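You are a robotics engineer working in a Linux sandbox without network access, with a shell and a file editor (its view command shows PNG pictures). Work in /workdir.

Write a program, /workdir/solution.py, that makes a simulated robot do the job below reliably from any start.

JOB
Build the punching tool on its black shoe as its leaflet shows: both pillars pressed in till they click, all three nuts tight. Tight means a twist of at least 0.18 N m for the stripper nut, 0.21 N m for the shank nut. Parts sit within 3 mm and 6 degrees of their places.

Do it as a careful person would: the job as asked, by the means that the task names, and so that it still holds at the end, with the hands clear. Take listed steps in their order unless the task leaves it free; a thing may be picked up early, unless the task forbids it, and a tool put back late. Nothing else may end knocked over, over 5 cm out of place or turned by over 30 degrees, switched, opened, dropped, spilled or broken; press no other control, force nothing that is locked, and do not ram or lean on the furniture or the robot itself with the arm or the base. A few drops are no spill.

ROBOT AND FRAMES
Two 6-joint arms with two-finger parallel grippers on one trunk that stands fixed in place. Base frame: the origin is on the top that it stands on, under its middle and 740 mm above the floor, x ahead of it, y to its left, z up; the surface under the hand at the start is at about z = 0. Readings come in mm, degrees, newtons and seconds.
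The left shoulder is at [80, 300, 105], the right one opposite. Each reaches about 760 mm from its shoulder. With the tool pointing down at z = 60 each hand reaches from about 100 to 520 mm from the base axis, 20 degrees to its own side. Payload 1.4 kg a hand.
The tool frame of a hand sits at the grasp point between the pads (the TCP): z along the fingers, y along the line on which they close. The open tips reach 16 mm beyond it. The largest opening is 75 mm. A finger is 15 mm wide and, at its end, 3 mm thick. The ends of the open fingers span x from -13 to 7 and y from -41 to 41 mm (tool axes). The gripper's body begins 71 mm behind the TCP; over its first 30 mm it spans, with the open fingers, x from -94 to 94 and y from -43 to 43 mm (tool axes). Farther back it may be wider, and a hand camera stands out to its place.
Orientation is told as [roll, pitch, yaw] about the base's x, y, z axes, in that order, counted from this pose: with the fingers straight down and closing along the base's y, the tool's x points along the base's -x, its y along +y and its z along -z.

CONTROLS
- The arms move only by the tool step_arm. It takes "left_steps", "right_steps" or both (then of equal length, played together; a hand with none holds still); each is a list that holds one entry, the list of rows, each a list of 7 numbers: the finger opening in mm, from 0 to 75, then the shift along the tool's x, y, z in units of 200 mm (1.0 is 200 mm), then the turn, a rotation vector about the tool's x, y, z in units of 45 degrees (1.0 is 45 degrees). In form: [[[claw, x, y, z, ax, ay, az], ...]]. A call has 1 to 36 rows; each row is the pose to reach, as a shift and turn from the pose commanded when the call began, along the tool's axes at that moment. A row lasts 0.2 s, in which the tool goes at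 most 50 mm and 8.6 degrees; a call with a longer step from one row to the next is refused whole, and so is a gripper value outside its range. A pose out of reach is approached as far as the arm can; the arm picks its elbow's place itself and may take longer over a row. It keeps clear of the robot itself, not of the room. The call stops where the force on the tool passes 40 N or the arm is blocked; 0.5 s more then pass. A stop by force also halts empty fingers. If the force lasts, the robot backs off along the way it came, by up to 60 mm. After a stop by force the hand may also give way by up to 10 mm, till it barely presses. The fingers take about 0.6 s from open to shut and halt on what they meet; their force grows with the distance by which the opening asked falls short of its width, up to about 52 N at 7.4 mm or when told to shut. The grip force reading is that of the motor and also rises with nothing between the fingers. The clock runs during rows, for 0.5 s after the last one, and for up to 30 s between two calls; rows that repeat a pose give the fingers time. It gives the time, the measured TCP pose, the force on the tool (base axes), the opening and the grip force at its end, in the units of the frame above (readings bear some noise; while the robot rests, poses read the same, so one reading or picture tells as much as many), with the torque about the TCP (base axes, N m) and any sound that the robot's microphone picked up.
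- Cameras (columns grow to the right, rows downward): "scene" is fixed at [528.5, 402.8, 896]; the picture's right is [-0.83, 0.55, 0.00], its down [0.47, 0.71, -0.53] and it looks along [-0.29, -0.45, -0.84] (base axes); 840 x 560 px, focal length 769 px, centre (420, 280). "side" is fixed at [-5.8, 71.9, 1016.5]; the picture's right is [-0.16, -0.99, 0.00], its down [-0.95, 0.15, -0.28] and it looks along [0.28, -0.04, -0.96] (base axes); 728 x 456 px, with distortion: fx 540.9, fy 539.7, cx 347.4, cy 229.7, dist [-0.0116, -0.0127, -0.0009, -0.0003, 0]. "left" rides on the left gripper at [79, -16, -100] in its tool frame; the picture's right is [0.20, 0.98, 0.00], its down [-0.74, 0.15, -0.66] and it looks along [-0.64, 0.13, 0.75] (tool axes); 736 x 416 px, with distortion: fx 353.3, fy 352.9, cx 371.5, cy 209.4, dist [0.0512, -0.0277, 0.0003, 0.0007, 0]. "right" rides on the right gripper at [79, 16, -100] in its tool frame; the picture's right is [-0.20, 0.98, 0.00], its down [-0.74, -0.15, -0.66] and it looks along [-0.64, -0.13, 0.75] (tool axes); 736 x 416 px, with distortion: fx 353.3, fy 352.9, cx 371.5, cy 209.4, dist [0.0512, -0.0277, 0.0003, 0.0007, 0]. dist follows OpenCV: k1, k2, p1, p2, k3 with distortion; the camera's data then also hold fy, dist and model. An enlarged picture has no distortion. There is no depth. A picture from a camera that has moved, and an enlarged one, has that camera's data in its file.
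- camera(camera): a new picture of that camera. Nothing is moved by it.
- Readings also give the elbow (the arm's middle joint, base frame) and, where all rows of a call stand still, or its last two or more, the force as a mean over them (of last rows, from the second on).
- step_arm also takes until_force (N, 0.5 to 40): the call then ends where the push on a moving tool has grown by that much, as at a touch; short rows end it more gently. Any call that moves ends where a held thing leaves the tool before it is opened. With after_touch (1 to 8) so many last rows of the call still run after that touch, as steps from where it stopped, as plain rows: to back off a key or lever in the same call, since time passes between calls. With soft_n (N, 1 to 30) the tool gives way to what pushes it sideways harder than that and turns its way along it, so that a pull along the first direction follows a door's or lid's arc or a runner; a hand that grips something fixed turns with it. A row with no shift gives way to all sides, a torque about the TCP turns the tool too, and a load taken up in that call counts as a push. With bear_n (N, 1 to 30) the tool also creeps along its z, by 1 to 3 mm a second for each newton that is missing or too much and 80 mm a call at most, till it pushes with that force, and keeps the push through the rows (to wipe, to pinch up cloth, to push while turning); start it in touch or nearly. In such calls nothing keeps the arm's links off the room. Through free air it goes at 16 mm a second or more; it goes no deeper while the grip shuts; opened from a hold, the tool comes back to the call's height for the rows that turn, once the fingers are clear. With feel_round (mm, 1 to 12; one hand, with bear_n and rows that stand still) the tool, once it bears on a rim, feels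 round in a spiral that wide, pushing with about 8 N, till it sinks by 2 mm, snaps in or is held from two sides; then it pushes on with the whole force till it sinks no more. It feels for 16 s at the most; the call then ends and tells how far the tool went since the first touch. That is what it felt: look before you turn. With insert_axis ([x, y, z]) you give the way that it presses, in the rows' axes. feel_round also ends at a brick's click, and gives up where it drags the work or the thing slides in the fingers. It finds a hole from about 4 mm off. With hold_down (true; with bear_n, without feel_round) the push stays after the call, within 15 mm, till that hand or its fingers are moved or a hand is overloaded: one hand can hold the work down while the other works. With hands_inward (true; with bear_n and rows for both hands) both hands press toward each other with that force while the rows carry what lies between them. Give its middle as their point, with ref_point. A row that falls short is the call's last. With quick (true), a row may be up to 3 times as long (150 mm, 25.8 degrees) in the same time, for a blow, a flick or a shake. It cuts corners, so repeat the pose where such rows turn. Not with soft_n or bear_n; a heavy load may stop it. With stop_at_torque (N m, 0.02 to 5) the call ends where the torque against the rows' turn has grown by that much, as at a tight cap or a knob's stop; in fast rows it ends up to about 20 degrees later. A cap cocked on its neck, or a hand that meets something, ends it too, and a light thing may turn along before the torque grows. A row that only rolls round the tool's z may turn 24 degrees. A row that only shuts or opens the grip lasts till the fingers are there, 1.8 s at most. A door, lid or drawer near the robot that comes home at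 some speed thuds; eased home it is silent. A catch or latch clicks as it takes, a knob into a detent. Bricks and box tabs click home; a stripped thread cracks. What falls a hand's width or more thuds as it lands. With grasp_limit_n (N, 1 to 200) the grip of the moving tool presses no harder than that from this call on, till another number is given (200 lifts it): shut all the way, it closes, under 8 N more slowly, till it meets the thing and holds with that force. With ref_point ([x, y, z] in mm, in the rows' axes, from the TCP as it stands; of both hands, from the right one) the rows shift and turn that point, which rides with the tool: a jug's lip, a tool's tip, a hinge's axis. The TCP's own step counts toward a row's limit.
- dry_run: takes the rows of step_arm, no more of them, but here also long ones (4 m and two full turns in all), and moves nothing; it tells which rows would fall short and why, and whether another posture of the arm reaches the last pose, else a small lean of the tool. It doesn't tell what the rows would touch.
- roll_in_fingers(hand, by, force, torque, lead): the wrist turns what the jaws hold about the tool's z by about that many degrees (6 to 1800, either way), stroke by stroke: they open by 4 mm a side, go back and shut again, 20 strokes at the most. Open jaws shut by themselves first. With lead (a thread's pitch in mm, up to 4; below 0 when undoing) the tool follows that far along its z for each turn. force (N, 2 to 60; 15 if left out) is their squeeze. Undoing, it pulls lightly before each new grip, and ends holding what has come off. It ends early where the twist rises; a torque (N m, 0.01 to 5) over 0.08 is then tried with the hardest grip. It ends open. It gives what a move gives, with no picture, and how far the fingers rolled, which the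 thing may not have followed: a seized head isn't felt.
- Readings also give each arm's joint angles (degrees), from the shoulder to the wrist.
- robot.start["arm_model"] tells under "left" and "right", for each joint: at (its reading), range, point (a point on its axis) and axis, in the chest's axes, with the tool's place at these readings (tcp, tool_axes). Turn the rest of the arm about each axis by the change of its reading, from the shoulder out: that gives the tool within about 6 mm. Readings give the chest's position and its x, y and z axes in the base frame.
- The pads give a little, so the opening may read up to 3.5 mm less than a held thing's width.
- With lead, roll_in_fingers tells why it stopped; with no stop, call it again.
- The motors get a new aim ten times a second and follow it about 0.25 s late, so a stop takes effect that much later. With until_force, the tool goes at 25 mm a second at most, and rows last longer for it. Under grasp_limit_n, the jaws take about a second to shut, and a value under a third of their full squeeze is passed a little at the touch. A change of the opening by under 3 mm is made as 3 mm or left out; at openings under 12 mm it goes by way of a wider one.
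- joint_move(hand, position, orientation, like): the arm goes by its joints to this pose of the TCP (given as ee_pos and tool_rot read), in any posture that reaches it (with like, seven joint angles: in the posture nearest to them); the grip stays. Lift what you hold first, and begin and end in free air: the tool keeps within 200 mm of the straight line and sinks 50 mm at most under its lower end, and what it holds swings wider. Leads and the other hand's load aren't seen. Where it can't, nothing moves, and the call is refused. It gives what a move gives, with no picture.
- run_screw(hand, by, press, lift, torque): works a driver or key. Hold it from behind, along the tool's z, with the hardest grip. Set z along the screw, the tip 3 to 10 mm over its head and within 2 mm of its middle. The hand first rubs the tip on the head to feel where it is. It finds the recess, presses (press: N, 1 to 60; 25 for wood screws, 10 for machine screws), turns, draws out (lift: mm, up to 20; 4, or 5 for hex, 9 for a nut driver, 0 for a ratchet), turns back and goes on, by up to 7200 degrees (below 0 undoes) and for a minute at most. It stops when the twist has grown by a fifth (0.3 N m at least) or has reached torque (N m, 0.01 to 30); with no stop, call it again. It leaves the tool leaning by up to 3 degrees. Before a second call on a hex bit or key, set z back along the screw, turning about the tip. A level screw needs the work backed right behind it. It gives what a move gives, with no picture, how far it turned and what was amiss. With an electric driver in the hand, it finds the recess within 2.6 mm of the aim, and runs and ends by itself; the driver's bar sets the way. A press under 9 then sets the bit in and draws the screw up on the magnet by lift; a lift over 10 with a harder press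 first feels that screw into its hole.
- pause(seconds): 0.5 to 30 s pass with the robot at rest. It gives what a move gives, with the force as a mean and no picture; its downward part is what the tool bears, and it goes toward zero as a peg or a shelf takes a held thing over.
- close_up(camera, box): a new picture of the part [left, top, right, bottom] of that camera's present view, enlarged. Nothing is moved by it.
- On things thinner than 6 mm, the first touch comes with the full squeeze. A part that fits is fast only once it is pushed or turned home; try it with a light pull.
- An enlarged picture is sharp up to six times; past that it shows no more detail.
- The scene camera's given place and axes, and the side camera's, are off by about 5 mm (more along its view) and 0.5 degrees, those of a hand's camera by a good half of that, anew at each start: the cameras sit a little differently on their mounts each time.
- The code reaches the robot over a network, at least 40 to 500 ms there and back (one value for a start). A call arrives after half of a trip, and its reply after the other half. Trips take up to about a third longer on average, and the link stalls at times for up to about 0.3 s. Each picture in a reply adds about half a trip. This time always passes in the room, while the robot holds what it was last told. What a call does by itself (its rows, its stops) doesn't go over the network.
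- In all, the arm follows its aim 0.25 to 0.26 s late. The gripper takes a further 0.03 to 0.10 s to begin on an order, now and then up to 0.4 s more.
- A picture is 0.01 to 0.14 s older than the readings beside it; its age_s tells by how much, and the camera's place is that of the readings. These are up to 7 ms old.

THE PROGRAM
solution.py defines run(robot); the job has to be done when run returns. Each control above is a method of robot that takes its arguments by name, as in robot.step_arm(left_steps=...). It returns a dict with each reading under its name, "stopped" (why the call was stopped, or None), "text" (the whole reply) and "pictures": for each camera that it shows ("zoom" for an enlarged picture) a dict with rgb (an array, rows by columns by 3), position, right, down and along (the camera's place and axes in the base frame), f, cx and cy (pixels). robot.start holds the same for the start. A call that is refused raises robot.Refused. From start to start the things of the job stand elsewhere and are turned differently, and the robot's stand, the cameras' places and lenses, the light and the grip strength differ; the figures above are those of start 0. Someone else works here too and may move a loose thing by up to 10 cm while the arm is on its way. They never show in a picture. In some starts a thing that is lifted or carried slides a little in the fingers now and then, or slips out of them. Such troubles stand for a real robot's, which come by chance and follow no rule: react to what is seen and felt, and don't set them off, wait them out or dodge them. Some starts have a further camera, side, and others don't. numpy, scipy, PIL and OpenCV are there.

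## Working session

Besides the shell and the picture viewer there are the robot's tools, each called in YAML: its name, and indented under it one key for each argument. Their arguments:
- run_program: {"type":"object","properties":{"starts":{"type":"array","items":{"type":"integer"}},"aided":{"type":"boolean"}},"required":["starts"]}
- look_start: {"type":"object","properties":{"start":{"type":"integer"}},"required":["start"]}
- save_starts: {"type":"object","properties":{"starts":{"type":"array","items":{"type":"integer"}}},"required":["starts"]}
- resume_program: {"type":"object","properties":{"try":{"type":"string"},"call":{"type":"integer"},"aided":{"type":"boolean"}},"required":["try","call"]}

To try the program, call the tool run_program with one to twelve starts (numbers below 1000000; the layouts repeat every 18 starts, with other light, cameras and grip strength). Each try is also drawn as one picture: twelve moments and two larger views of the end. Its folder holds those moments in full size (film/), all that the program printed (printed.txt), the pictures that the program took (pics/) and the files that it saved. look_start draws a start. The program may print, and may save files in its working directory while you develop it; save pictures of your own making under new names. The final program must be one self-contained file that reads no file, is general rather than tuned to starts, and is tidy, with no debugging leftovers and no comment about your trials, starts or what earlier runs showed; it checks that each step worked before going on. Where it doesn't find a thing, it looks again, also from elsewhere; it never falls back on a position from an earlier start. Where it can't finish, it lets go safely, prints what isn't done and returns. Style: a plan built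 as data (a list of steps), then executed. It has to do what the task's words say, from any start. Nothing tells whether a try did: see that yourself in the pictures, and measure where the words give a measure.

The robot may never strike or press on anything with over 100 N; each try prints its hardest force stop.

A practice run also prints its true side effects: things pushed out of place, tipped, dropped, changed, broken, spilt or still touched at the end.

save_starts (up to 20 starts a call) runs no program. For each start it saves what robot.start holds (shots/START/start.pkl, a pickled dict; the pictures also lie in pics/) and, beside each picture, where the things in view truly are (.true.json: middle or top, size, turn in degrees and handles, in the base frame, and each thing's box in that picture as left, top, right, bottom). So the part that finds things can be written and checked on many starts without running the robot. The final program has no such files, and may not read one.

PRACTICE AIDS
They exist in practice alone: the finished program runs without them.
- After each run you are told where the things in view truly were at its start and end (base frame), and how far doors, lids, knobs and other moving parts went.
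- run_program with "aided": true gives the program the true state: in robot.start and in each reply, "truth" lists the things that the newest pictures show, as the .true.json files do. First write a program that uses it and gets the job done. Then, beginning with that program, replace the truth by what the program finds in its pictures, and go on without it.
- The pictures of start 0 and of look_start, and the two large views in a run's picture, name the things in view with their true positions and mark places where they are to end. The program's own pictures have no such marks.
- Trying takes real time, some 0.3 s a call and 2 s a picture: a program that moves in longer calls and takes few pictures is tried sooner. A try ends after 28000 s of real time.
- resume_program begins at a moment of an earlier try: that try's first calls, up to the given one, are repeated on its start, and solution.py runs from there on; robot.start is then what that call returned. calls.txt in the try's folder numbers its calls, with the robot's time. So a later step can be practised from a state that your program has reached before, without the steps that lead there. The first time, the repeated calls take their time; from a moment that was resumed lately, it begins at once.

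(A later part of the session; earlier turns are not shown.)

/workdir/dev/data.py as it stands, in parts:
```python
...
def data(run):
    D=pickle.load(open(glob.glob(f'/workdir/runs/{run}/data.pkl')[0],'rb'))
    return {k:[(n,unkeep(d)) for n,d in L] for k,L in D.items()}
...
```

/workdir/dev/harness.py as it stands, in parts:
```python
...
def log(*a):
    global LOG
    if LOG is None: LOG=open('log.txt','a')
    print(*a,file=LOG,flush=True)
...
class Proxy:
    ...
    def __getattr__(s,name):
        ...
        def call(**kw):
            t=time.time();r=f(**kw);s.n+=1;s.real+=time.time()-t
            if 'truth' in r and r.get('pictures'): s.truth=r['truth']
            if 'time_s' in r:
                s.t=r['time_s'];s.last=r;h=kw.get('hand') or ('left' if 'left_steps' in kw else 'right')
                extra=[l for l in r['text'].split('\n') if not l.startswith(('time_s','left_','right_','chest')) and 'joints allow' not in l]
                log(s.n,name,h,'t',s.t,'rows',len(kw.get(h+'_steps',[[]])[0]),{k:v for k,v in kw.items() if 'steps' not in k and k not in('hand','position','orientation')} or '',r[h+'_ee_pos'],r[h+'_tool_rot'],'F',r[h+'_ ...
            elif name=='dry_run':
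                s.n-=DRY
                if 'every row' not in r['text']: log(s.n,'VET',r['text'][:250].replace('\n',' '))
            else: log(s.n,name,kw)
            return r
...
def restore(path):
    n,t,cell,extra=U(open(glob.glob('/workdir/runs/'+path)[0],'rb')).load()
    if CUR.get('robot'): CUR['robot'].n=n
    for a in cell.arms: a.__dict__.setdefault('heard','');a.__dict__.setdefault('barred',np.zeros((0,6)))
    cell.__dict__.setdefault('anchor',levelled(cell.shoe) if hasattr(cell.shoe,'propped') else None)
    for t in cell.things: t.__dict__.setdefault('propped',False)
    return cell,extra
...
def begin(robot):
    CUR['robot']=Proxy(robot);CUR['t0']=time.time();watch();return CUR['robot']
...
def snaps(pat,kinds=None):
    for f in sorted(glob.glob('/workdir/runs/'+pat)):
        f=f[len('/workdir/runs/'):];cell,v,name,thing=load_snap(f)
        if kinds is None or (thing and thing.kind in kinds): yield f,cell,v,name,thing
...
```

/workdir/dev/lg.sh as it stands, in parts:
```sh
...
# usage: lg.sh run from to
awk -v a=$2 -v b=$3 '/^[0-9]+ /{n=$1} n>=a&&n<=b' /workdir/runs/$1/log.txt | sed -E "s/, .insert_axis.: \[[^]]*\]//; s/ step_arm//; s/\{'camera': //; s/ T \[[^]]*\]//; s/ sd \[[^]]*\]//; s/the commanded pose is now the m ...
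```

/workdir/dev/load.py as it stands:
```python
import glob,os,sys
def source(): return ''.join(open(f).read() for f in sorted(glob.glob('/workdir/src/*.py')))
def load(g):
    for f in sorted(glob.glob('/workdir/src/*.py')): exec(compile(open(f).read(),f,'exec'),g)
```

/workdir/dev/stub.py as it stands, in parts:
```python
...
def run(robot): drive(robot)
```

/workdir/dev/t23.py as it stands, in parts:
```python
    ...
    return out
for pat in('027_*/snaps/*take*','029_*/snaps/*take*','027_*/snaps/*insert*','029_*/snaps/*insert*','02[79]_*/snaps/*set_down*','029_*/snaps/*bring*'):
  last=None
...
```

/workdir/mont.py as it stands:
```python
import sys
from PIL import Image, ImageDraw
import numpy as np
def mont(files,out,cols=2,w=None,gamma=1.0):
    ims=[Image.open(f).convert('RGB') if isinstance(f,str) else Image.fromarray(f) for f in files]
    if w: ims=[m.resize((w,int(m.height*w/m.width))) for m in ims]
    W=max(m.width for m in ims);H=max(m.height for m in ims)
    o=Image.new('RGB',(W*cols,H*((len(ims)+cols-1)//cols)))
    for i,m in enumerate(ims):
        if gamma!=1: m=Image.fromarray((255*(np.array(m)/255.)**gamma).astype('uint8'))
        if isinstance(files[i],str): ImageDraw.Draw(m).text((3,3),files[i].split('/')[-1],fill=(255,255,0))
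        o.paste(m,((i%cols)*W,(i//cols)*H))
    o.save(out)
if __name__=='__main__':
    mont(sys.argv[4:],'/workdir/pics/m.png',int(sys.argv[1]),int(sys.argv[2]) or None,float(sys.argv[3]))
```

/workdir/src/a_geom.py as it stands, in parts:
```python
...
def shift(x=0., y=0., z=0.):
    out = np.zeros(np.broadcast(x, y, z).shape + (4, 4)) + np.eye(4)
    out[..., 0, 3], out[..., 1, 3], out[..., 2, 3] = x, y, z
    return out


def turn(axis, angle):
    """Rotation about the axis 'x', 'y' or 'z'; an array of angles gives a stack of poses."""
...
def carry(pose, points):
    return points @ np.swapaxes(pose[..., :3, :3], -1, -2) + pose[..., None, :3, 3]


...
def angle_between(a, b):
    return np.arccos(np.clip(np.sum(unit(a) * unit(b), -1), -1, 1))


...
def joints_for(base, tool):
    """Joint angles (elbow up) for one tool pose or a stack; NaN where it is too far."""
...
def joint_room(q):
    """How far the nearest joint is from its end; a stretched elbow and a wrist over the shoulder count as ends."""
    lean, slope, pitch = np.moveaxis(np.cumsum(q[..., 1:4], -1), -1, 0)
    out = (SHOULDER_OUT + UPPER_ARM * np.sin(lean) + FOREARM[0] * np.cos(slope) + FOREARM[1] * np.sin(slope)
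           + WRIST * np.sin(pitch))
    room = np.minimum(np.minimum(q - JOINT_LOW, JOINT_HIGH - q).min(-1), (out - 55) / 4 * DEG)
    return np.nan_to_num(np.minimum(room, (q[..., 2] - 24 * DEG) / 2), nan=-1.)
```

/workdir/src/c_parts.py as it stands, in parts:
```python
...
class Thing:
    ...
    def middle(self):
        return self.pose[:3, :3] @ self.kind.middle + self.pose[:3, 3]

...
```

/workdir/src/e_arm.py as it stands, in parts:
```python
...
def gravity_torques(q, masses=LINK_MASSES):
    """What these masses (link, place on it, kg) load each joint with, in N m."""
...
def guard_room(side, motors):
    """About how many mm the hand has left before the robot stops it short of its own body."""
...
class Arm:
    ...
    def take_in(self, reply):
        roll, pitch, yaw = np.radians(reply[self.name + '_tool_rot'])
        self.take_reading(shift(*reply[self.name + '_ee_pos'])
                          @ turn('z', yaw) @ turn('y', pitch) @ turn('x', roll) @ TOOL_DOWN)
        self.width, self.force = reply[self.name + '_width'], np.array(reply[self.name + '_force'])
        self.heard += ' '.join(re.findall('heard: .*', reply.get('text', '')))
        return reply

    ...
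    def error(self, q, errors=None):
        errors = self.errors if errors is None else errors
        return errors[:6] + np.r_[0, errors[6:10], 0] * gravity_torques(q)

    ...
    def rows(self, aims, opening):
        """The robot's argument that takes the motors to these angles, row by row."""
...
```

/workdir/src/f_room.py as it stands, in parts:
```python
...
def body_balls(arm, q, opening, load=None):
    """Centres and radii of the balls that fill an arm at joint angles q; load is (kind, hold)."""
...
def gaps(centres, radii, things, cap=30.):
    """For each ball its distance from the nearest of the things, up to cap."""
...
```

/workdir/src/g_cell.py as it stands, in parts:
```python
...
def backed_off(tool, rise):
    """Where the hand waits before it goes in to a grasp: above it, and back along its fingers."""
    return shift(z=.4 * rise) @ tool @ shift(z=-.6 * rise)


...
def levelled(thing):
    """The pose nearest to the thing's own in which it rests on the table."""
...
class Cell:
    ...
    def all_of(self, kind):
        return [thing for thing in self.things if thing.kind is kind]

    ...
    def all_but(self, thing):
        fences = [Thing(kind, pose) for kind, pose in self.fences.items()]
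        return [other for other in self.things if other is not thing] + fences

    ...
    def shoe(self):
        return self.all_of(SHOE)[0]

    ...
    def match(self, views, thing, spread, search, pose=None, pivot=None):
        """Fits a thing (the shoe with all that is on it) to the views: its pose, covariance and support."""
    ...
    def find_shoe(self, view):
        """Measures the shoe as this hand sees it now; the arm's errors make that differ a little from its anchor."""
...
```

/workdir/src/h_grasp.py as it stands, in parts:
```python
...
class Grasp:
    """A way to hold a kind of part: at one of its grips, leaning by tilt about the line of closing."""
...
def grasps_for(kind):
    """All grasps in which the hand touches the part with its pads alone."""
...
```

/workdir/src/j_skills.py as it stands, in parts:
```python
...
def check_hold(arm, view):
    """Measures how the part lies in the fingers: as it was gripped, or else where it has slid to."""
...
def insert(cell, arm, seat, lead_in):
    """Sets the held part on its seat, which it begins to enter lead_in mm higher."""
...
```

View /workdir/pics/m.png

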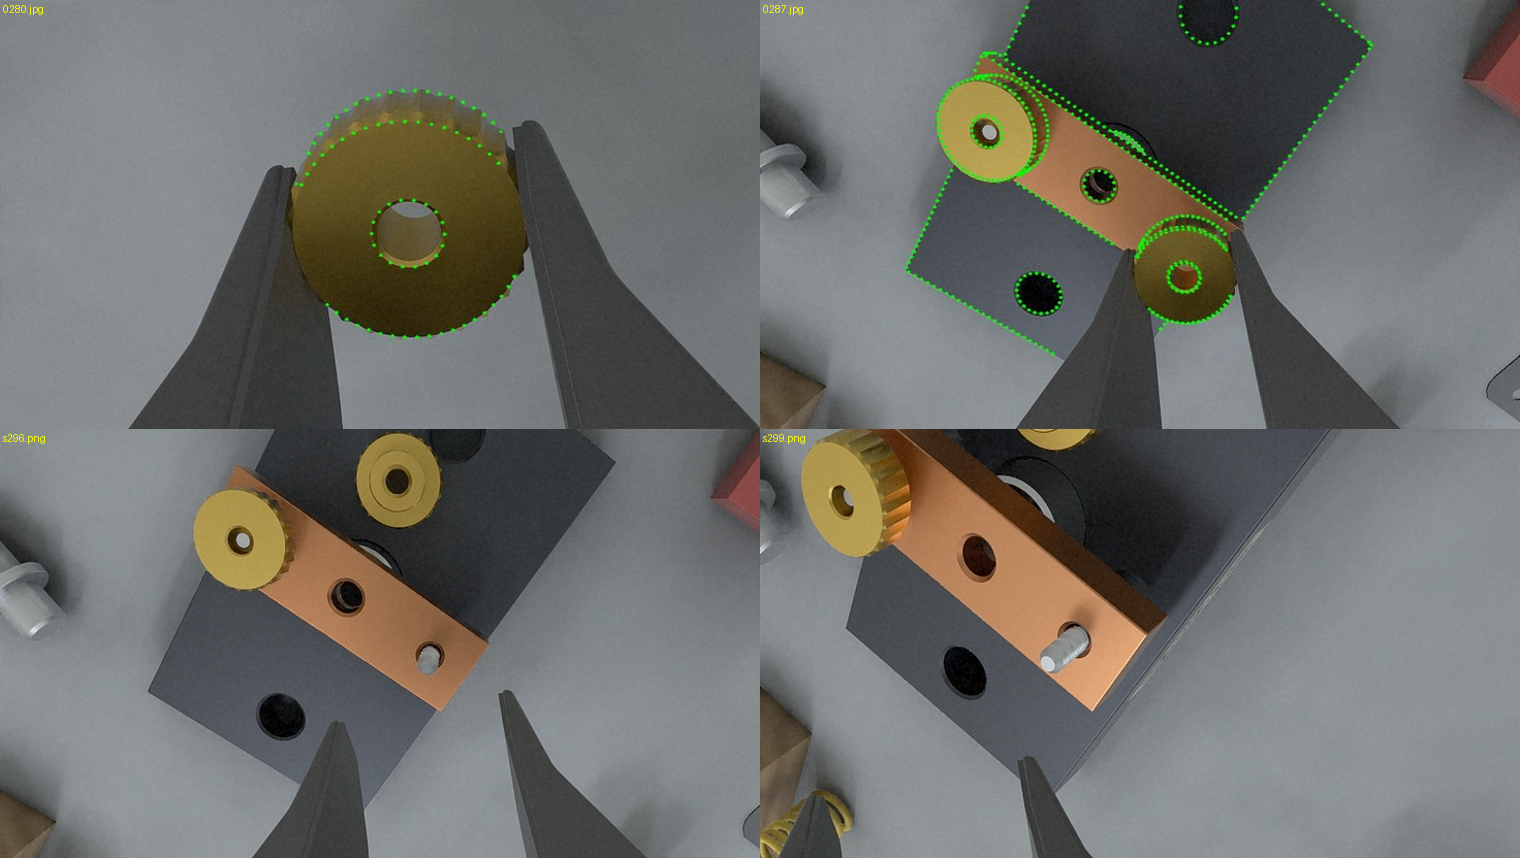

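```bash
cd /workdir; export OMP_NUM_THREADS=1; cat > dev/t24.py <<'EOF'
# for the last insert snap of each insertion: where the held part's foot was (shoe frame, rel. seat) in the following calls
from harness import *
want=sys.argv[1]
for pat in sys.argv[2:]:
  L=[(f,c,v,name) for f,c,v,name,thing in snaps(pat+'/snaps/*insert*') if c.arms[name=='right'].held and want in c.arms[name=='right'].held.kind.name]
  for k,(f,c,v,name) in enumerate(L):
    n=int(f.split('/')[-1][:4]);run=f.split('/')[0]
    if k+1<len(L) and L[k+1][0].split('/')[0]==run and int(L[k+1][0].split('/')[-1][:4])-n<4: continue
    a=c.arms[name=='right']
    try: check_hold(a,v);c.find_shoe(v)
    except Trouble as e: print(f,e);continue
    seats=[s for st in PLAN if st.action is mount and st.arguments[0] is a.held.kind for s in st.arguments[1]]
    seat=min(seats,key=lambda s:norm((c.shoe.pose@s)[:2,3]-a.held.pose[:2,3]));o=[]
    for l in open('/workdir/runs/'+run+'/log.txt'):
        m=re.match(r'(\d+) step_arm \w+ t \S+ rows \d+ (\{.*\})? *(\[[^]]*\]) (\[[^]]*\]) F (\[[^]]*\]) T \[[^]]*\] w (\S+)',l)
        if m and n<int(m[1])<n+8:
            a.take_in({name+'_ee_pos':eval(m[3]),name+'_tool_rot':eval(m[4]),name+'_width':0,name+'_force':[0,0,0]})
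            p=inv(c.shoe.pose@seat)@a.held.pose;o.append('%s%s'%(np.round(p[:3,3],1),'' if not m[2] else 'F%.0f'%eval(m[5])[2]))
            if float(m[6])>a.grasp.width+5: break
    print(run[1:3],run[-2:],n,name[0],'t%d'%(a.grasp.tilt/DEG),'lean%.1f'%(angle_between(p[:3,2],UP)/DEG),re.sub(' +',' ',' '.join(o)).replace('[ ','['))
EOF
python dev/t24.py 'stripper nut' '027_*' '029_*' '030_*'
```

```text
27 18 137 r t14 lean0.8 [-0.5 -0.4 8.1] [0.5 -0.5 0.1]F4 [0.9 -1.3 -1.5]
27 18 203 r t14 lean0.2 [1.2 -0.2 7.5] [0.5 -0.2 -1.8]F4 [0.3 0.2 -5.1]
27 27 137 r t14 lean0.2 [-0.3 0.8 6.2] [0.9 0.8 -2.5]F3 [-1.2 0.9 -7.7]
27 27 206 r t14 lean0.6 [-0.2 0.1 6.8] [-0.4 0.9 -1.5]F3 [0.4 -0.6 -2.9]
27 32 166 r t7 lean0.2 [-0.6 0.8 6.1] [-0.7 -0.1 -0.7]F5 [-0.7 -0.1 -0.4]
27 32 239 r t29 lean0.2 [0.5 -0.6 7.6] [0.6 -0.2 -1.8]F4 [0.3 0.5 -1.1]
27 34 139 r t14 lean0.6 [-1. 1.5 6.5] [-1. 0.2 -0.7]F5 [-0.4 1.1 -5.5]
27 34 205 r t14 lean0.2 [-0.3 1.9 4.9] [0.1 -0.7 -1. ]F4 [0.1 -0.7 -0.7]
29 39 309 r t14 lean0.2 [0.4 -0.1 8. ] [-0.7 -0.7 -2.1]F3 [-1.3 -0.6 -4.4]
29 39 484 r t7 lean0.8 [-2.7 -0.2 4.8] [-2.4 -0. 3.6]F3 [-0. 1. -1.4]F6 [-1.4 -0.5 -4.5]
29 42 214 r t14 lean1.1 [0.1 2.3 6.5] [0.9 0.4 -0.7]F3 [1. 0. -0.5]
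29 42 319 r t14 lean0.1 [-1.2 0.2 8.3] [0.2 -0.2 -0.8]F2 [-0.8 0.3 -1.5]
29 44 215 r t14 lean0.4 [0.1 0.4 6.6] [0.6 -0.6 -2.6]F4 [0.6 -0.4 -2.3]
30 42 207 r t14 lean0.5 [-0.5 -0.2 7. ] [0.6 -0.2 -1.3]F1 [0.9 -0. -1.2]
30 42 287 r t14 lean0.9 [-2.4 0.6 8.1] [-2.8 -0. 3.5]F6 [-3.8 -3. 1.8]F7 [-2.5 -2.2 -2. ]
30 42 438 r t14 lean0.4 [-0.1 1. 7.2] [-1.1 0.7 -7.2]F4 [-2.6 0.6 -7.2]
```

```bash
cd /workdir; export OMP_NUM_THREADS=1; cat > dev/t25.py <<'EOF'
# final slide of each insertion: wanted move per joint, and aim - reached
from harness import *
for pat in sys.argv[1:]:
  L=[(f,c,v,name) for f,c,v,name,thing in snaps(pat+'/snaps/*insert*') if c.arms[name=='right'].held]
  for k,(f,c,v,name) in enumerate(L[:-1]):
    n=int(f.split('/')[-1][:4]);run=f.split('/')[0]
    f2,c2=L[k+1][:2]
    if f2.split('/')[0]!=run or int(f2.split('/')[-1][:4])-n>3: continue
    a,b=c.arms[name=='right'],c2.arms[name=='right']
    dr=gravity_torques(b.aim,[(5,carry(b.hold,b.held.kind.middle[None])[0],b.held.kind.mass)])/STIFFNESS
    fm=lambda x:' '.join('%5.2f'%u for u in np.degrees(x))
    print(run[1:3],run[-2:],name[0],a.held.kind.name[-5:].rjust(5),'moved',fm(b.motors-a.motors),'| lag',fm(b.aim+dr-b.motors))
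EOF
python dev/t25.py '027_start18' '027_start32' '029_start42' '030_*'
```

```text
27 18 l   die moved -0.08  0.05  1.53 -1.13 -0.25 -0.02 | lag -0.20 -0.32 -0.03  0.13 -0.29 -0.24
27 18 r r bar moved -0.60 -0.04  1.78 -1.79  0.00 -0.18 | lag -0.17 -0.16  0.19 -0.01  0.44 -0.10
27 18 r r nut moved -0.02  0.83  0.83 -1.24 -0.13  0.03 | lag  0.20  0.04  0.39 -0.32  0.01  0.45
27 18 r r nut moved -0.31 -0.14  1.95 -1.87 -0.03 -0.09 | lag -0.48 -0.54  0.99 -0.72 -0.17 -0.43
27 18 r illar moved  0.03  0.67 -0.01 -0.36 -0.14 -0.13 | lag  0.02 -0.99  1.95 -2.57 -1.05  2.04
27 18 r illar moved -0.03  0.55  0.74 -1.52  0.53  0.05 | lag  0.10  0.30  0.29 -0.48  0.13  0.15
27 18 r pring moved -0.07  0.28  1.02 -1.37  0.11 -0.11 | lag -0.15  0.32 -0.03 -0.09 -0.08 -0.20
27 18 r pring moved -0.32  0.42  0.29 -0.47  0.16 -0.37 | lag -0.15  0.48  0.34 -0.51  0.11  0.10
27 18 r plate moved -0.09 -0.25  1.56 -1.52 -0.29 -0.15 | lag -0.31 -0.62  0.15 -0.00 -0.30 -0.33
27 18 l punch moved  0.12  0.23  1.25 -0.82 -0.09 -0.34 | lag  0.09  0.32 -0.12  0.14 -0.25 -0.09
27 18 l k nut moved  0.20  0.02  1.19 -1.81 -0.14  0.10 | lag  0.00  0.66 -0.22  0.32 -0.42 -0.42
27 32 r   die moved  0.35  0.07  1.19 -1.40  0.37  0.08 | lag  0.17  0.18  0.01  0.03  0.12  0.04
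27 32 r r bar moved -0.06 -0.05  1.64 -1.61 -0.01  0.20 | lag -0.09 -0.22  0.40 -0.17 -0.27  0.25
27 32 r r nut moved  0.55  0.48  0.56 -1.33  0.52  0.37 | lag  0.20  0.30  0.09  0.04  0.40  0.50
27 32 r r nut moved -0.03 -0.43  1.62 -1.62  0.25  0.33 | lag -0.29 -0.98  1.06 -0.83  0.31  1.28
27 32 l illar moved  0.30 -0.35  1.11 -1.14  0.05  0.41 | lag  0.69 -0.08  0.16 -0.37  0.18  0.40
27 32 l illar moved  0.40  1.91 -3.11  3.50  0.53 -4.10 | lag  0.19  0.49 -0.01 -0.22  0.48  0.19
27 32 l illar moved -0.06  0.94 -0.02 -0.79 -0.25 -0.41 | lag -0.41  0.37 -0.39  0.21 -0.06 -0.55
27 32 r pring moved -0.30 -0.02  1.62 -1.16 -0.05 -0.17 | lag -0.19 -0.29  0.18 -0.18 -0.22 -0.35
27 32 l pring moved -0.06 -0.75  3.40 -2.86 -0.13 -0.25 | lag -0.08 -0.65  0.29 -0.69 -0.26  0.02
27 32 r plate moved -0.09 -0.02  1.22 -1.33 -0.07 -0.38 | lag  0.25  0.08  0.04  0.12  0.31 -0.00
27 32 l punch moved -0.15 -0.06  2.21 -1.87 -0.21 -0.22 | lag -0.30 -0.35 -0.17 -0.09 -0.31 -0.25
27 32 r k nut moved  0.15  0.78  0.98 -0.74  0.32  0.76 | lag  0.06  0.30  0.02 -0.49  0.25 -0.14
29 42 r   die moved  0.24  0.27  1.18 -1.43 -0.00 -0.22 | lag  0.05  0.43  0.23 -0.35 -0.63 -0.26
29 42 r r bar moved -0.14 -0.06  1.48 -1.41  0.01 -0.04 | lag  0.07 -0.13  0.37 -0.23  0.03 -0.25
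29 42 r r nut moved  0.11  0.92  0.76 -1.05  0.01 -0.23 | lag  0.06  0.17 -0.04 -0.15  0.38 -0.08
29 42 r r nut moved  0.16  0.60  0.68 -0.98 -0.02  0.11 | lag  0.22  0.76 -0.00 -0.50 -0.29  1.08
29 42 l illar moved  0.09  0.18  0.39 -1.72 -0.34  0.28 | lag -0.54  0.58  0.53  0.27  1.01 -0.94
29 42 l illar moved -0.14 -1.69 -1.46  3.87  6.01 -0.58 | lag -0.02 -0.15  0.09 -0.03  2.05  0.28
29 42 l illar moved -0.24 -0.87 -1.65  3.72  5.05 -0.81 | lag -0.19 -0.04 -0.08  0.06  2.14  0.24
29 42 l illar moved  0.32  0.53  0.39 -1.48 -0.37  0.01 | lag  0.09  0.36  0.20 -0.31  0.14 -0.05
30 37 l   die moved  0.29  0.21  0.76 -0.78  0.44  0.29 | lag  0.19  0.12  0.52 -0.13  0.05  0.25
30 42 r   die moved -0.11  0.33  1.37 -2.05 -0.07 -0.59 | lag -0.22  0.51  0.08 -0.19 -0.41 -0.14
30 42 r r bar moved  0.12  0.04  1.27 -1.39  0.37 -0.01 | lag -0.14  0.70 -0.14  0.06  0.01 -0.17
30 42 r r nut moved -0.57  2.19 -0.54 -0.31 -0.60 -0.61 | lag -0.46  0.13 -0.27 -0.23 -0.21 -0.40
30 42 r r nut moved -0.44  0.35  1.07 -1.40 -0.01 -0.10 | lag -0.04  0.44 -0.17 -0.29 -0.44  0.62
30 42 r r nut moved  0.29  0.14  1.37 -1.45  0.01  0.34 | lag  0.22  0.44 -0.11 -0.06  0.46 -0.01
```

```bash
cd /workdir; export OMP_NUM_THREADS=1; sed -n 575,600p runs/030_start42/log.txt | grep -E "settle|LOOK" | cut -c1-120; grep -h -B1 "^LOOK stripper nut" runs/02[79]*/log.txt runs/030*/log.txt | grep settle | awk '{print $2}' | sort -n | tr '\n' ' '; echo; cat > /tmp/t.py <<'EOF'
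import sys;sys.path.insert(0,'/workdir/dev')
from harness import *
c,_=restore('030_start37/ck/0225_trouble.pkl');a=c.arms[1];bar=c.all_of(BAR)[0];print(bar.pose[:3,3],np.degrees(a.errors[:6]));print(np.degrees(a.barred));a.barred=a.barred[:0]
for along in (0,20,-20):
 for g in grasps_for(BAR):
  for spin in (0,np.pi):
    t=levelled(bar)@shift(x=along)@turn('z',spin)@g.hand;q=joints_for(a.base,np.array([t,backed_off(t,50)]))
    if np.isnan(q).any() or joint_room(q).min()<-5*DEG: continue
    ce,r=body_balls(a,q,40);gp=gaps(ce,r,c.all_but(bar))
    print(along,int(g.tilt/DEG),int(spin),np.degrees(q[1]).round(),'jr',np.degrees(joint_room(q)).round(),'guard',guard_room('right',q-a.errors[:6]).round(),'gap',gp.min(1).round())
EOF
python /tmp/t.py
```

```text
   settle 0.07
LOOK stripper nut [ 132.5  -130.      9.15] [0. 0. 0.] False False
   settle 0.68
LOOK stripper nut [ 132.5  -130.      9.15] [ -7.71 -18.82   0.04] True False
   settle 0.29
LOOK stripper nut [ 124.79 -148.82    9.19] [0. 0. 0.] False False
   settle 0.57
LOOK stripper nut [ 124.79 -148.82    9.19] [-0.49 -1.77  0.04] True False
   settle 0.55
LOOK stripper nut [ 124.3  -150.6     9.23] [-0.33 -0.38 -0.07] True False
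   settle 0.88
LOOK spring [ 123.75 -149.63   21.81] [-0.47 -0.53 -0.15] True False
0.07 0.29 0.55 0.57 0.68 0.71 0.71 0.72 0.73 0.73 0.74 0.75 0.75 0.76 0.77 0.77 0.77 0.78 0.78 0.79 0.82 0.82 0.82 0.83 0.84 0.85 0.85 0.85 0.85 0.86 0.86 0.86 0.86 0.86 0.88 0.88 0.88 0.88 0.89 0.89 0.9 0.9 0.9 0.91 0.91 0.92 0.96 
[ -17.   -203.83    0.28] [-0.08  0.23 -0.5  -0.25  0.98 -3.57]
[[100.71 -20.   134.12  69.91  -3.86  28.81]
 [108.49 -18.39 135.32  69.9   -4.11  30.66]
 [105.56 -27.67 137.1   68.18  -0.1   33.89]
 [113.67 -26.56 138.49  68.09  -0.11  36.07]
 [ 97.55 -12.05 131.07  71.87  -6.62  24.76]
 [104.67 -10.05 132.01  71.98  -7.02  26.25]]
0 -22 0 [143. -45. 145.  70.  21.  64.] jr [10.  5.] guard [-15. -20.] gap [5. 3.]
0 -14 0 [130. -41. 143.  68.  12.  52.] jr [15. 14.] guard [ -9. -11.] gap [ 6. 11.]
0 -7 0 [121. -34. 141.  68.   5.  43.] jr [20. 19.] guard [-2. -1.] gap [ 5. 22.]
0 0 0 [113. -27. 138.  68.  -0.  36.] jr [24. 20.] guard [ 7. 10.] gap [ 5. 30.]
0 0 3 [ 146.  -42.  145.   77.    0. -111.] jr [2. 2.] guard [-34. -29.] gap [-8. -8.]
0 7 0 [108. -19. 135.  70.  -4.  30.] jr [29. 18.] guard [16. 21.] gap [ 5. 30.]
0 14 0 [104. -10. 132.  72.  -7.  26.] jr [29. 16.] guard [23. 32.] gap [ 4. 26.]
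0 22 0 [102.  -2. 128.  74.  -9.  22.] jr [27. 14.] guard [15. 21.] gap [ 3. -6.]
0 29 0 [ 99.   6. 125.  77. -11.  19.] jr [23. 11.] guard [8. 5.] gap [-21. -34.]
0 37 0 [ 98.  14. 121.  80. -12.  16.] jr [20.  8.] guard [-8. -7.] gap [-42. -48.]
0 45 0 [ 97.  22. 118.  83. -13.  14.] jr [17.  5.] guard [-25. -17.] gap [-51. -48.]
0 45 3 [-144.   -7.  152.   72.   28.  -32.] jr [-3.  4.] guard [-20. -39.] gap [-8. -8.]
0 52 0 [ 96.  30. 115.  86. -14.  11.] jr [13.  2.] guard [-36. -23.] gap [-47. -45.]
0 52 3 [-141.    4.  151.   70.   30.  -25.] jr [1. 7.] guard [-22. -34.] gap [-8. -6.]
0 59 0 [ 95.  38. 112.  89. -15.   9.] jr [ 9. -1.] guard [-52. -27.] gap [-55. -39.]
0 59 3 [-138.   16.  149.   69.   31.  -20.] jr [ 3. 10.] guard [-21. -25.] gap [-8. -4.]
0 67 0 [ 95.  45. 109.  92. -16.   7.] jr [ 5. -4.] guard [-69. -39.] gap [-53. -50.]
0 67 3 [-137.   28.  147.   68.   32.  -14.] jr [ 4. 11.] guard [-20. -27.] gap [-8. -3.]
0 75 3 [-136.   39.  144.   69.   33.  -10.] jr [ 5. 12.] guard [-24. -30.] gap [-8. -2.]
0 82 3 [-136.   50.  141.   70.   34.   -5.] jr [ 5. 12.] guard [-23. -28.] gap [-7. -1.]
0 90 3 [-137.   61.  137.   72.   35.    0.] jr [ 3. 11.] guard [-16. -21.] gap [-7. -1.]
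0 97 3 [-139.   71.  133.   75.   36.    6.] jr [1. 9.] guard [-11. -12.] gap [-6. -2.]
0 105 3 [-142.   81.  129.   80.   37.   12.] jr [-2.  6.] guard [-4. -7.] gap [-0. -2.]
20 -29 0 [147. -47. 147.  68.  28.  67.] jr [9. 1.] guard [ -6. -17.] gap [4. 2.]
20 -22 0 [134. -44. 145.  66.  19.  54.] jr [15. 13.] guard [-1. -8.] gap [ 4. 13.]
20 -14 0 [123. -38. 142.  65.  11.  45.] jr [19. 17.] guard [6. 3.] gap [ 4. 25.]
20 -7 0 [115. -30. 139.  65.   5.  37.] jr [23. 23.] guard [15. 15.] gap [ 4. 30.]
20 0 0 [109. -22. 136.  66.  -0.  32.] jr [28. 22.] guard [24. 26.] gap [ 4. 30.]
20 0 3 [ 136.  -40.  144.   76.    0. -122.] jr [-4. -4.] guard [-34. -29.] gap [-5. -5.]
20 7 0 [105. -14. 132.  69.  -4.  27.] jr [32. 19.] guard [15. 27.] gap [ 4. 30.]
20 7 3 [ 150.  -44.  147.   75.    7. -108.] jr [ 0. -2.] guard [-28. -37.] gap [-8. -8.]
20 14 0 [102.  -6. 128.  71.  -6.  24.] jr [29. 17.] guard [ 4. 14.] gap [4. 6.]
20 22 0 [100.   2. 124.  74.  -8.  21.] jr [26. 14.] guard [-5.  5.] gap [-14. -24.]
20 29 0 [ 98.  10. 120.  78. -10.  18.] jr [22. 10.] guard [-11. -11.] gap [-38. -45.]
20 37 0 [ 96.  18. 117.  81. -11.  15.] jr [18.  7.] guard [-17. -25.] gap [-48. -47.]
20 45 0 [ 95.  26. 113.  85. -13.  13.] jr [14.  3.] guard [-31. -35.] gap [-47. -42.]
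20 52 0 [ 95.  34. 109.  88. -14.  10.] jr [10. -0.] guard [-38. -36.] gap [-47. -33.]
20 59 0 [ 94.  41. 106.  92. -14.   8.] jr [ 6. -4.] guard [-49. -28.] gap [-55. -47.]
20 59 3 [-143.   13.  153.   66.   35.  -23.] jr [-4.  5.] guard [-19. -24.] gap [-8. -8.]
20 67 3 [-141.   26.  151.   65.   36.  -17.] jr [-2.  7.] guard [-17. -23.] gap [-8. -7.]
20 75 3 [-141.   38.  148.   65.   37.  -11.] jr [-1.  7.] guard [-19. -29.] gap [-8. -6.]
20 82 3 [-141.   50.  145.   66.   38.   -6.] jr [-2.  7.] guard [-22. -30.] gap [-8. -6.]
20 90 3 [-142.   61.  141.   68.   39.    0.] jr [-3.  6.] guard [-19. -26.] gap [-8. -5.]
-20 -14 0 [140. -43. 144.  72.  13.  61.] jr [12.  8.] guard [-23. -23.] gap [ 1. -0.]
-20 -7 0 [127. -38. 142.  71.   6.  50.] jr [16. 15.] guard [-16. -14.] gap [8. 8.]
-20 -7 3 [ 142.  -40.  143.   80.   -7. -116.] jr [4. 2.] guard [-40. -26.] gap [-8. -3.]
-20 0 0 [118. -31. 140.  70.  -0.  41.] jr [20. 18.] guard [-8. -5.] gap [ 8. 18.]
-20 7 0 [112. -23. 138.  71.  -4.  34.] jr [25. 17.] guard [-0.  5.] gap [ 7. 30.]
-20 14 0 [107. -15. 135.  72.  -7.  29.] jr [29. 16.] guard [ 9. 15.] gap [ 6. 30.]
-20 22 0 [104.  -6. 132.  74. -10.  25.] jr [27. 14.] guard [18. 25.] gap [ 6. 14.]
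-20 29 0 [101.   2. 129.  76. -12.  21.] jr [24. 12.] guard [24. 22.] gap [ -1. -16.]
-20 37 0 [ 99.  11. 126.  78. -13.  18.] jr [22. 10.] guard [5. 2.] gap [-25. -41.]
-20 37 3 [-143.  -13.  149.   75.   24.  -34.] jr [-1.  5.] guard [-21. -41.] gap [-8. -6.]
-20 45 0 [ 98.  19. 123.  81. -14.  15.] jr [19.  7.] guard [-12. -13.] gap [-45. -50.]
-20 45 3 [-139.   -3.  148.   73.   25.  -28.] jr [3. 9.] guard [-20. -37.] gap [-8. -3.]
-20 52 0 [ 97.  27. 120.  84. -15.  12.] jr [15.  4.] guard [-25. -25.] gap [-54. -48.]
-20 52 3 [-136.    8.  147.   72.   26.  -22.] jr [ 6. 12.] guard [-20. -29.] gap [-7. -1.]
-20 59 0 [ 96.  35. 117.  86. -16.  10.] jr [12.  2.] guard [-46. -34.] gap [-55. -49.]
-20 59 3 [-134.   19.  145.   72.   27.  -17.] jr [ 8. 14.] guard [-18. -21.] gap [-6.  2.]
-20 67 0 [ 96.  43. 114.  89. -17.   7.] jr [ 8. -1.] guard [-65. -47.] gap [-56. -51.]
-20 67 3 [-133.   30.  143.   71.   28.  -13.] jr [ 9. 15.] guard [-22. -25.] gap [-4.  4.]
-20 75 0 [ 96.  50. 111.  92. -18.   5.] jr [ 5. -4.] guard [-64. -65.] gap [-70. -53.]
-20 75 3 [-133.   41.  140.   72.   29.   -8.] jr [10. 15.] guard [-22. -24.] gap [-4.  6.]
-20 82 3 [-133.   51.  137.   74.   30.   -4.] jr [10. 14.] guard [-17. -19.] gap [-3.  6.]
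-20 90 3 [-133.   61.  134.   76.   31.    0.] jr [ 9. 12.] guard [-12. -11.] gap [-3.  7.]
-20 97 3 [-135.   70.  130.   79.   32.    5.] jr [7. 9.] guard [-8. -5.] gap [-2.  6.]
-20 105 3 [-137.   80.  126.   83.   33.   10.] jr [4. 5.] guard [-3.  3.] gap [4. 5.]
-20 112 3 [-140.   89.  122.   87.   34.   17.] jr [0. 1.] guard [4. 7.] gap [7. 6.]
```

```bash
cd /workdir; cat > solution.py <<'EOF'
import sys;sys.path.insert(0,'/workdir/dev')
from harness import *
def run(robot):
    raw=robot;robot=begin(robot);c,_=restore('030_start37/ck/0*_s03.pkl');a=c.arms[1];bar=c.all_of(BAR)[0];data=[]
    for along in (20,0,-20):
        for tilt in (-30,-22,-15,-7,0,7,15,22):
            g=Grasp(BAR,*BAR.grips[0],tilt*DEG);t=levelled(bar)@shift(x=along)@g.hand;o=''
            for rise in (0,25,50,80,120):
                q=joints_for(a.base,backed_off(t,rise));m=q-a.error(q)
                if np.isnan(q).any(): o+='?';continue
                hi=m.copy();hi[:]=[60*DEG,-20*DEG,110*DEG,80*DEG,0,m[5]];mid=hi.copy();mid[0]=m[0]
                path=np.vstack([np.linspace(a.aim,hi,12)[1:],np.linspace(hi,m,12)[1:]])
                txt=raw.dry_run(**a.rows(path,40))['text'];ok='every row' in txt;end='no clear' in txt
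                o+='.' if ok else 'X' if end else 'p';data.append((m,ok,txt))
            print(along,tilt,o,np.degrees(q).round())
    pickle.dump(data,open('probe.pkl','wb'))
EOF
ls runs/030_start37/ck
```

```text
0109_s01.pkl
0195_s02.pkl
0220_s03.pkl
0225_trouble.pkl
0227_trouble.pkl
0229_trouble.pkl
0231_trouble.pkl
0233_trouble.pkl
```

resume_program:
  try: "030_start37"
  call: 220

```text
start 37: the program ran to its end; ended at 303 s after 120 calls; force stops 0; side effects: none; picture: runs/031_start37/film.png
truly, at the start (base frame, mm): die shoe middle [295.0, -7.0, 28.0], turned -164.0 degrees; die spring middle [159.0, 119.0, 22.0], turned 37.0 degrees; die spring middle [143.0, 15.0, 22.0], turned 134.0 degrees; round die middle [382.0, 171.0, 11.0], turned 156.0 degrees; stripper bar middle [-10.0, -200.0, 5.0], turned 168.0 degrees; punch plate middle [262.0, -430.0, 13.0], turned -9.0 degrees; round punch middle [300.0, 145.0, 37.0], turned -90.0 degrees; guide pillar middle [343.0, 178.0, 11.0], turned 162.0 degrees; stripper nut middle [334.0, -258.0, 7.0], turned 46.0 degrees; guide pillar middle [136.0, -80.0, 11.0], turned -148.0 degrees; stripper nut middle [185.0, -158.0, 7.0], turned 145.0 degrees; shank nut middle [289.0, -159.0, 15.0], turned -136.0 degrees; round stone middle [284.0, 322.0, 10.0], turned -90.0 degrees; hexagon stone middle [286.0, 378.0, 9.0], turned -76.0 degrees; small round stone middle [232.0, 350.0, 9.0], turned -90.0 degrees; hexagon stone middle [178.0, 320.0, 9.0], turned -50.0 degrees
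truly, at the end (base frame, mm): die shoe middle [295.0, -7.0, 28.0], turned -164.0 degrees; die spring middle [159.0, 119.0, 22.0], turned 37.0 degrees; die spring middle [143.0, 15.0, 22.0], turned 134.0 degrees; round die middle [295.0, -8.0, 21.0], turned 7.0 degrees; stripper bar middle [-10.0, -200.0, 5.0], turned 168.0 degrees; punch plate middle [262.0, -430.0, 13.0], turned -9.0 degrees; round punch middle [300.0, 145.0, 37.0], turned -90.0 degrees; guide pillar middle [343.0, 178.0, 11.0], turned 162.0 degrees; stripper nut middle [334.0, -258.0, 7.0], turned 46.0 degrees; guide pillar middle [136.0, -80.0, 11.0], turned -148.0 degrees; stripper nut middle [185.0, -158.0, 7.0], turned 145.0 degrees; shank nut middle [289.0, -159.0, 15.0], turned -136.0 degrees; punching tool leaflet middle [509.0, -50.0, 133.0], turned -90.0 degrees; round stone middle [284.0, 322.0, 10.0], turned -90.0 degrees; hexagon stone middle [178.0, 320.0, 9.0], turned -50.0 degrees; small round stone middle [232.0, 350.0, 9.0], turned -90.0 degrees
20 -30 XXXX. [160. -43. 131.  88.  30.  81.]
20 -22 XXX.. [140. -42. 129.  82.  19.  61.]
20 -15 XXX.. [127. -37. 126.  81.  11.  48.]
20 -7 XXX.. [116. -30. 123.  81.   4.  38.]
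20 0 XXX.. [109. -23. 120.  83.  -0.  32.]
20 7 XXX.. [105. -15. 117.  85.  -3.  27.]
20 15 XXXX. [101.  -7. 113.  87.  -6.  23.]
20 22 XXX.X [ 98.   1. 109.  90.  -8.  19.]
0 -30 XXXXX [173. -41. 130.  93.  30.  96.]
0 -22 XXXX. [151. -42. 128.  87.  21.  73.]
0 -15 XXXX. [135. -39. 127.  84.  13.  57.]
0 -7 XXX.. [122. -33. 125.  84.   5.  44.]
0 0 XXX.. [113. -27. 122.  84.  -0.  36.]
0 7 XXX.. [108. -19. 120.  86.  -4.  30.]
0 15 XXX.. [103. -11. 116.  88.  -6.  25.]
0 22 XXXXX [100.  -3. 113.  90.  -8.  21.]
-20 -30 XXXXX [-175.  -38.  129.   98.   29.  110.]
-20 -22 XXXXX [164. -41. 128.  92.  22.  86.]
-20 -15 XXXXX [145. -41. 127.  88.  14.  67.]
-20 -7 XXXX. [129. -36. 126.  86.   5.  51.]
-20 0 XXXX. [118. -30. 124.  86.  -0.  41.]
-20 7 XXX.. [111. -23. 122.  87.  -4.  34.]
-20 15 XXX.X [106. -15. 119.  88.  -7.  27.]
-20 22 XXX.X [102.  -7. 117.  90.  -9.  23.]
```

```bash
cd /workdir; ls dev; ls -la /tmp/*.pkl runs/*/*.pkl 2>/dev/null | head -20; python - <<'EOF'
import pickle,re,numpy as np
D=pickle.load(open('/workdir/runs/031_start37/probe.pkl','rb'))
for k in range(0,len(D),5): print(k//5,[re.sub(r'.*\(row \d+: ','',d[2])[14:60].replace("meet the robot's body; short by ",'').replace(' mm and','').split('deg')[0] if not d[1] else '.' for d in D[k:k+5]])
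EOF
```

```text
__pycache__
armerr.py
cal1.py
cal2.py
data.py
dbg.py
dims.py
dims2.py
dims3.py
ed.py
fing.py
frc.py
harness.py
kin.py
lay.py
lay2.py
lay3.py
lay4.py
lg.sh
load.py
o1.txt
o2.txt
obs.pkl
plot.py
refit.py
rep.py
stub.py
t1.py
t10.py
t11.py
t12.py
t13.py
t14.py
t15.py
t16.py
t17.py
t18.py
t19.py
t2.py
t20.py
t21.py
t22.py
t23.py
t24.py
t25.py
t3.py
t4.py
t5.py
t6.py
t7.py
t8.py
t9.py
x0.py
xp.py
-rw-r--r-- 1 agent agent    23016 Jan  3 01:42 /tmp/droop.pkl
-rw-r--r-- 1 agent agent      332 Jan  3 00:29 /tmp/x.pkl
-rw-r--r-- 1 agent agent 30171377 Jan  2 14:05 runs/004_start0/out.pkl
-rw-r--r-- 1 agent agent    15909 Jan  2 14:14 runs/004_start0/poses.pkl
-rw-r--r-- 1 agent agent 46791956 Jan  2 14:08 runs/005_start0/out.pkl
-rw-r--r-- 1 agent agent 31549651 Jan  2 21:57 runs/024_start19/data.pkl
-rw-r--r-- 1 agent agent 32469752 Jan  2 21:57 runs/024_start21/data.pkl
-rw-r--r-- 1 agent agent 34309954 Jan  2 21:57 runs/024_start27/data.pkl
-rw-r--r-- 1 agent agent 32469752 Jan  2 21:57 runs/024_start32/data.pkl
-rw-r--r-- 1 agent agent  2973828 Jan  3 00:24 runs/028_start19/probe.pkl
-rw-r--r-- 1 agent agent  2143553 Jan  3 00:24 runs/028_start27/probe.pkl
-rw-r--r-- 1 agent agent    29095 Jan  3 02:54 runs/031_start37/probe.pkl
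0 ['6.0 2.0', '19.0 8.', '16.0 8.', '14.0 9.', '.']
1 ['18.0 5.', '13.0 4.', '4.0 2.0', '.', '.']
2 ['12.0 3.', '5.0 1.0', '17.0 6.', '.', '.']
3 ['4.0 1.0', '15.0 4.', '15.0 5.', '.', '.']
4 ['16.0 4.', '7.0 2.0', '13.0 4.', '.', '.']
5 ['9.0 2.0', '16.0 4.', '6.0 2.0', '.', '.']
6 ['10.0 2.', '20.0 5.', '11.0 3.', '4.0 1.0', '.']
7 ['10.0 2.', '10.0 2.', '10.0 3.', '.', ' end (1 is at the shoulder); short by 7.0 mm a']
8 ['18.0 7.', '4.0 2.0', '14.0 8.', '16.0 11', ' end (1 is at the shoulder); short by 7.0 mm a']
9 ['17.0 6.', '18.0 7.', '3.0 1.0', '5.0 2.0', '.']
10 ['14.0 4.', '18.0 5.', '6.0 2.0', '7.0 3.0', '.']
11 ['9.0 2.0', '19.0 5.', '16.0 5.', '.', '.']
12 ['4.0 1.0', '20.0 5.', '16.0 5.', '.', '.']
13 ['21.0 4.', '19.0 4.', '16.0 4.', '.', '.']
14 ['15.0 3.', '17.0 4.', '16.0 4.', '.', '.']
15 ['15.0 3.', '15.0 3.', '17.0 5.', '7.0 2.0', ' end (1 is at the shoulder); short by 7.0 mm a']
16 ['13.0 5.', '6.0 3.0', '16.0 9.', '5.0 3.0', ' end (1 is at the shoulder); short by 36.0 mm ']
17 ['19.0 7.', '4.0 2.0', '14.0 6.', '17.0 10', ' end (1 is at the shoulder); short by 6.0 mm a']
18 ['23.0 7.', '19.0 6.', '9.0 3.0', '10.0 5.', '11.0 6.']
19 ['4.0 1.0', '19.0 5.', '15.0 5.', '15.0 6.', '.']
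20 ['6.0 1.0', '20.0 5.', '18.0 5.', '4.0 1.0', '.']
21 ['6.0 1.0', '23.0 5.', '18.0 5.', '.', '.']
22 ['23.0 5.', '5.0 1.0', '20.0 5.', '.', ' end (1 is at the shoulder); short by 14.0 mm ']
23 ['21.0 5.', '7.0 2.0', '7.0 2.0', '.', ' end (1 is at the shoulder); short by 8.0 mm a']
```

```bash
cd /workdir; cat > solution.py <<'EOF'
import sys;sys.path.insert(0,'/workdir/dev')
from harness import *
def run(robot):
    raw=robot;robot=begin(robot);c,_=restore('030_start37/ck/0*_s03.pkl');a=c.arms[1];data=[];out=open('o.txt','w')
    for j6 in (0,30,60,-40,100):
        print('j6',j6,file=out)
        for x in range(80,-121,-25):
            o=[]
            for y in range(-100,-241,-20):
                zs=np.arange(150,0,-7.);tools=shift(x,y,zs)@TOOL_DOWN
                h=np.arctan2(y+300,x-60)
                best=min(np.arange(-180,180,5)*DEG,key=lambda w:np.nan_to_num(abs(joints_for(a.given_base,shift(x,y,80)@turn('z',w)@TOOL_DOWN)[5]-j6*DEG),nan=9))
                m=joints_for(a.given_base,shift(x,y,zs)@turn('z',best)@TOOL_DOWN)
                if np.isnan(m).any() or joint_room(m).min()<0: o.append('  lim  ');continue
                hi=np.array([60*DEG,-20*DEG,100*DEG,80*DEG,0,m[0,5]])
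                path=np.vstack([np.linspace(a.aim,hi,8)[1:],np.linspace(hi,m[0],8)[1:-1],m])
                txt=raw.dry_run(**a.rows(path,40))['text'];s=re.search(r'fall short: rows? (\d+)',txt)
                k=int(s[1])-1-13 if s else len(zs);g=guard_room('right',m)<0;kg=np.argmax(g) if g.any() else len(zs)
                z=lambda k:'top' if k<=0 else '  -' if k>=len(zs) else '%3d'%zs[k]
                o.append(z(k)+('/' if 'body' in txt or not s else '?')+z(kg));data.append((m,k,txt))
            print('%4d'%x,' '.join(o),file=out)
    pickle.dump(data,open('probe.pkl','wb'));out.close()
EOF
```

```text
(no output)
```

resume_program:
  try: "030_start37"
  call: 220

```text
start 37: the program ran to its end; ended at 321 s after 248 calls; force stops 0; side effects: none; picture: runs/032_start37/film.png
truly, at the start (base frame, mm): die shoe middle [295.0, -7.0, 28.0], turned -164.0 degrees; die spring middle [159.0, 119.0, 22.0], turned 37.0 degrees; die spring middle [143.0, 15.0, 22.0], turned 134.0 degrees; round die middle [382.0, 171.0, 11.0], turned 156.0 degrees; stripper bar middle [-10.0, -200.0, 5.0], turned 168.0 degrees; punch plate middle [262.0, -430.0, 13.0], turned -9.0 degrees; round punch middle [300.0, 145.0, 37.0], turned -90.0 degrees; guide pillar middle [343.0, 178.0, 11.0], turned 162.0 degrees; stripper nut middle [334.0, -258.0, 7.0], turned 46.0 degrees; guide pillar middle [136.0, -80.0, 11.0], turned -148.0 degrees; stripper nut middle [185.0, -158.0, 7.0], turned 145.0 degrees; shank nut middle [289.0, -159.0, 15.0], turned -136.0 degrees; round stone middle [284.0, 322.0, 10.0], turned -90.0 degrees; hexagon stone middle [286.0, 378.0, 9.0], turned -76.0 degrees; small round stone middle [232.0, 350.0, 9.0], turned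 -90.0 degrees; hexagon stone middle [178.0, 320.0, 9.0], turned -50.0 degrees
truly, at the end (base frame, mm): die shoe middle [295.0, -7.0, 28.0], turned -164.0 degrees; die spring middle [159.0, 119.0, 22.0], turned 37.0 degrees; die spring middle [143.0, 15.0, 22.0], turned 134.0 degrees; round die middle [295.0, -8.0, 21.0], turned 7.0 degrees; stripper bar middle [-10.0, -200.0, 5.0], turned 168.0 degrees; punch plate middle [262.0, -430.0, 13.0], turned -9.0 degrees; round punch middle [300.0, 145.0, 37.0], turned -90.0 degrees; guide pillar middle [343.0, 178.0, 11.0], turned 162.0 degrees; stripper nut middle [334.0, -258.0, 7.0], turned 46.0 degrees; guide pillar middle [136.0, -80.0, 11.0], turned -148.0 degrees; stripper nut middle [185.0, -158.0, 7.0], turned 145.0 degrees; shank nut middle [289.0, -159.0, 15.0], turned -136.0 degrees; punching tool leaflet middle [509.0, -50.0, 133.0], turned -90.0 degrees; round stone middle [284.0, 322.0, 10.0], turned -90.0 degrees; hexagon stone middle [178.0, 320.0, 9.0], turned -50.0 degrees; small round stone middle [232.0, 350.0, 9.0], turned -90.0 degrees
```

```bash
cd /workdir; cat runs/032_start37/o.txt
```

```text
j6 0
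  80  38/ 24   -/ 17  24/ 17  59/ 45  80/ 80 101/108   lim     lim  
  55 108/101  38/ 66  17/ 17  59/ 45  73/ 80   lim     lim     lim  
  30 top/top  45/top  45/ 10  52/ 38  80/ 80  94/101   lim     lim  
   5 top/top top/top 136/ 59  45/ 31  66/ 66  87/ 87   lim     lim  
 -20 top/top top/top top/top  24/ 10  59/ 45  73/ 73  87/ 87   lim  
 -45 top/top top/top top/top top/  -  24/ 17  52/ 38  73/ 66   lim  
 -70 top/top top/top top/  - top/  -   -/  -   3/  -   lim     lim  
 -95 top/top top/  - top/  - top/  - top/  -   -/  -   lim     lim  
-120 top/  - top/  - top/  - top/  - top/  -   lim     lim     lim  
j6 30
  80   -/  -   -/  -   -/  -   -/  -  66/  -   lim     lim     lim  
  55  17/ 10   -/  -   -/  -   -/  -  66/  -   lim     lim     lim  
  30  59/ 59  52/ 52  31/ 17  24/  -  66/  -   lim     lim     lim  
   5 top/top 143/143  45/ 87   -/  3  66/  -  66/  -   lim     lim  
 -20 top/top top/top top/top   -/  -   3/  -  52/  -  66/  -   lim  
 -45 top/top top/top top/ 17   -/  -   -/  -   -/  -   -/  -   -/  -
 -70 top/top top/top top/top top/  -   -/  -   -/  -   -/  -   -/  -
 -95 top/top top/top top/top top/  - top/  -   -/  -   -/  -   lim  
-120 top/top top/top top/  - top/  - top/  - top/  -   lim     lim  
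j6 60
  80   -/  -   -/  -  24/  -  66/  -   lim     lim     lim     lim  
  55   -/  -   -/  -  38/  -  66/  -   lim     lim     lim     lim  
  30  24/ 10   -/  -  31/  -  66/  -   lim     lim     lim     lim  
   5  59/ 38  17/ 10   3/  -  45/  -  66/  -   lim     lim     lim  
 -20 115/129  94/ 94  38/ 24   -/  -  31/  -   lim     lim     lim  
 -45 top/top top/top 101/115   -/  -   -/  -   -/  -   3/  -   lim  
 -70 top/top top/top top/top   -/  -   -/  -   -/  -   -/  -   -/  -
 -95 top/top top/top top/  - top/  -   -/  -   -/  -   -/  -   -/  -
-120 top/top top/  - top/  - top/  - top/  - top/  -   -/  -   lim  
j6 -40
  80   3/ 24   -/ 24   -/  3  66/  -  66/  -   lim     lim     lim  
  55  66/122  52/ 87   -/ 17  66/  -  66/  -   lim     lim     lim  
  30 143/top 136/top   -/  3   -/  -  66/  -   lim     lim     lim  
   5 top/top top/top   -/  -   -/  -   -/  -   lim     lim     lim  
 -20 top/top top/  -   -/  -   -/  -   -/  -   -/  -   lim     lim  
 -45 top/  - top/  - top/  -   -/  -   -/  -   lim     lim     lim  
 -70 top/  - top/  - top/  - top/  -   -/  -   lim     lim     lim  
 -95 top/  - top/  - top/  - top/  -   lim     lim     lim     lim  
-120 top/  - top/  - top/  -   lim     lim     lim     lim     lim  
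j6 100
  80   -/  -   -/  -  45/  -   lim     lim     lim     lim     lim  
  55   -/  -   3/  -  52/  -   lim     lim     lim     lim     lim  
  30   -/  -  17/  -  45/  -   lim     lim     lim     lim     lim  
   5  31/ 10   3/  -  31/  -   lim     lim     lim     lim     lim  
 -20  31/ 10   -/  -  17/  -  31/  -   lim     lim     lim     lim  
 -45 122/ 17   3/  -   -/  -  10/  -  17/  -   lim     lim     lim  
 -70 top/top 115/ 17   -/  -   -/  -   3/  -  10/  -   lim     lim  
 -95 top/top top/ 10   -/  -   -/  -   -/  -   -/  -   -/  -   -/  -
-120 top/top top/top top/  -   -/  -   -/  -   -/  -   -/  -   lim  
```

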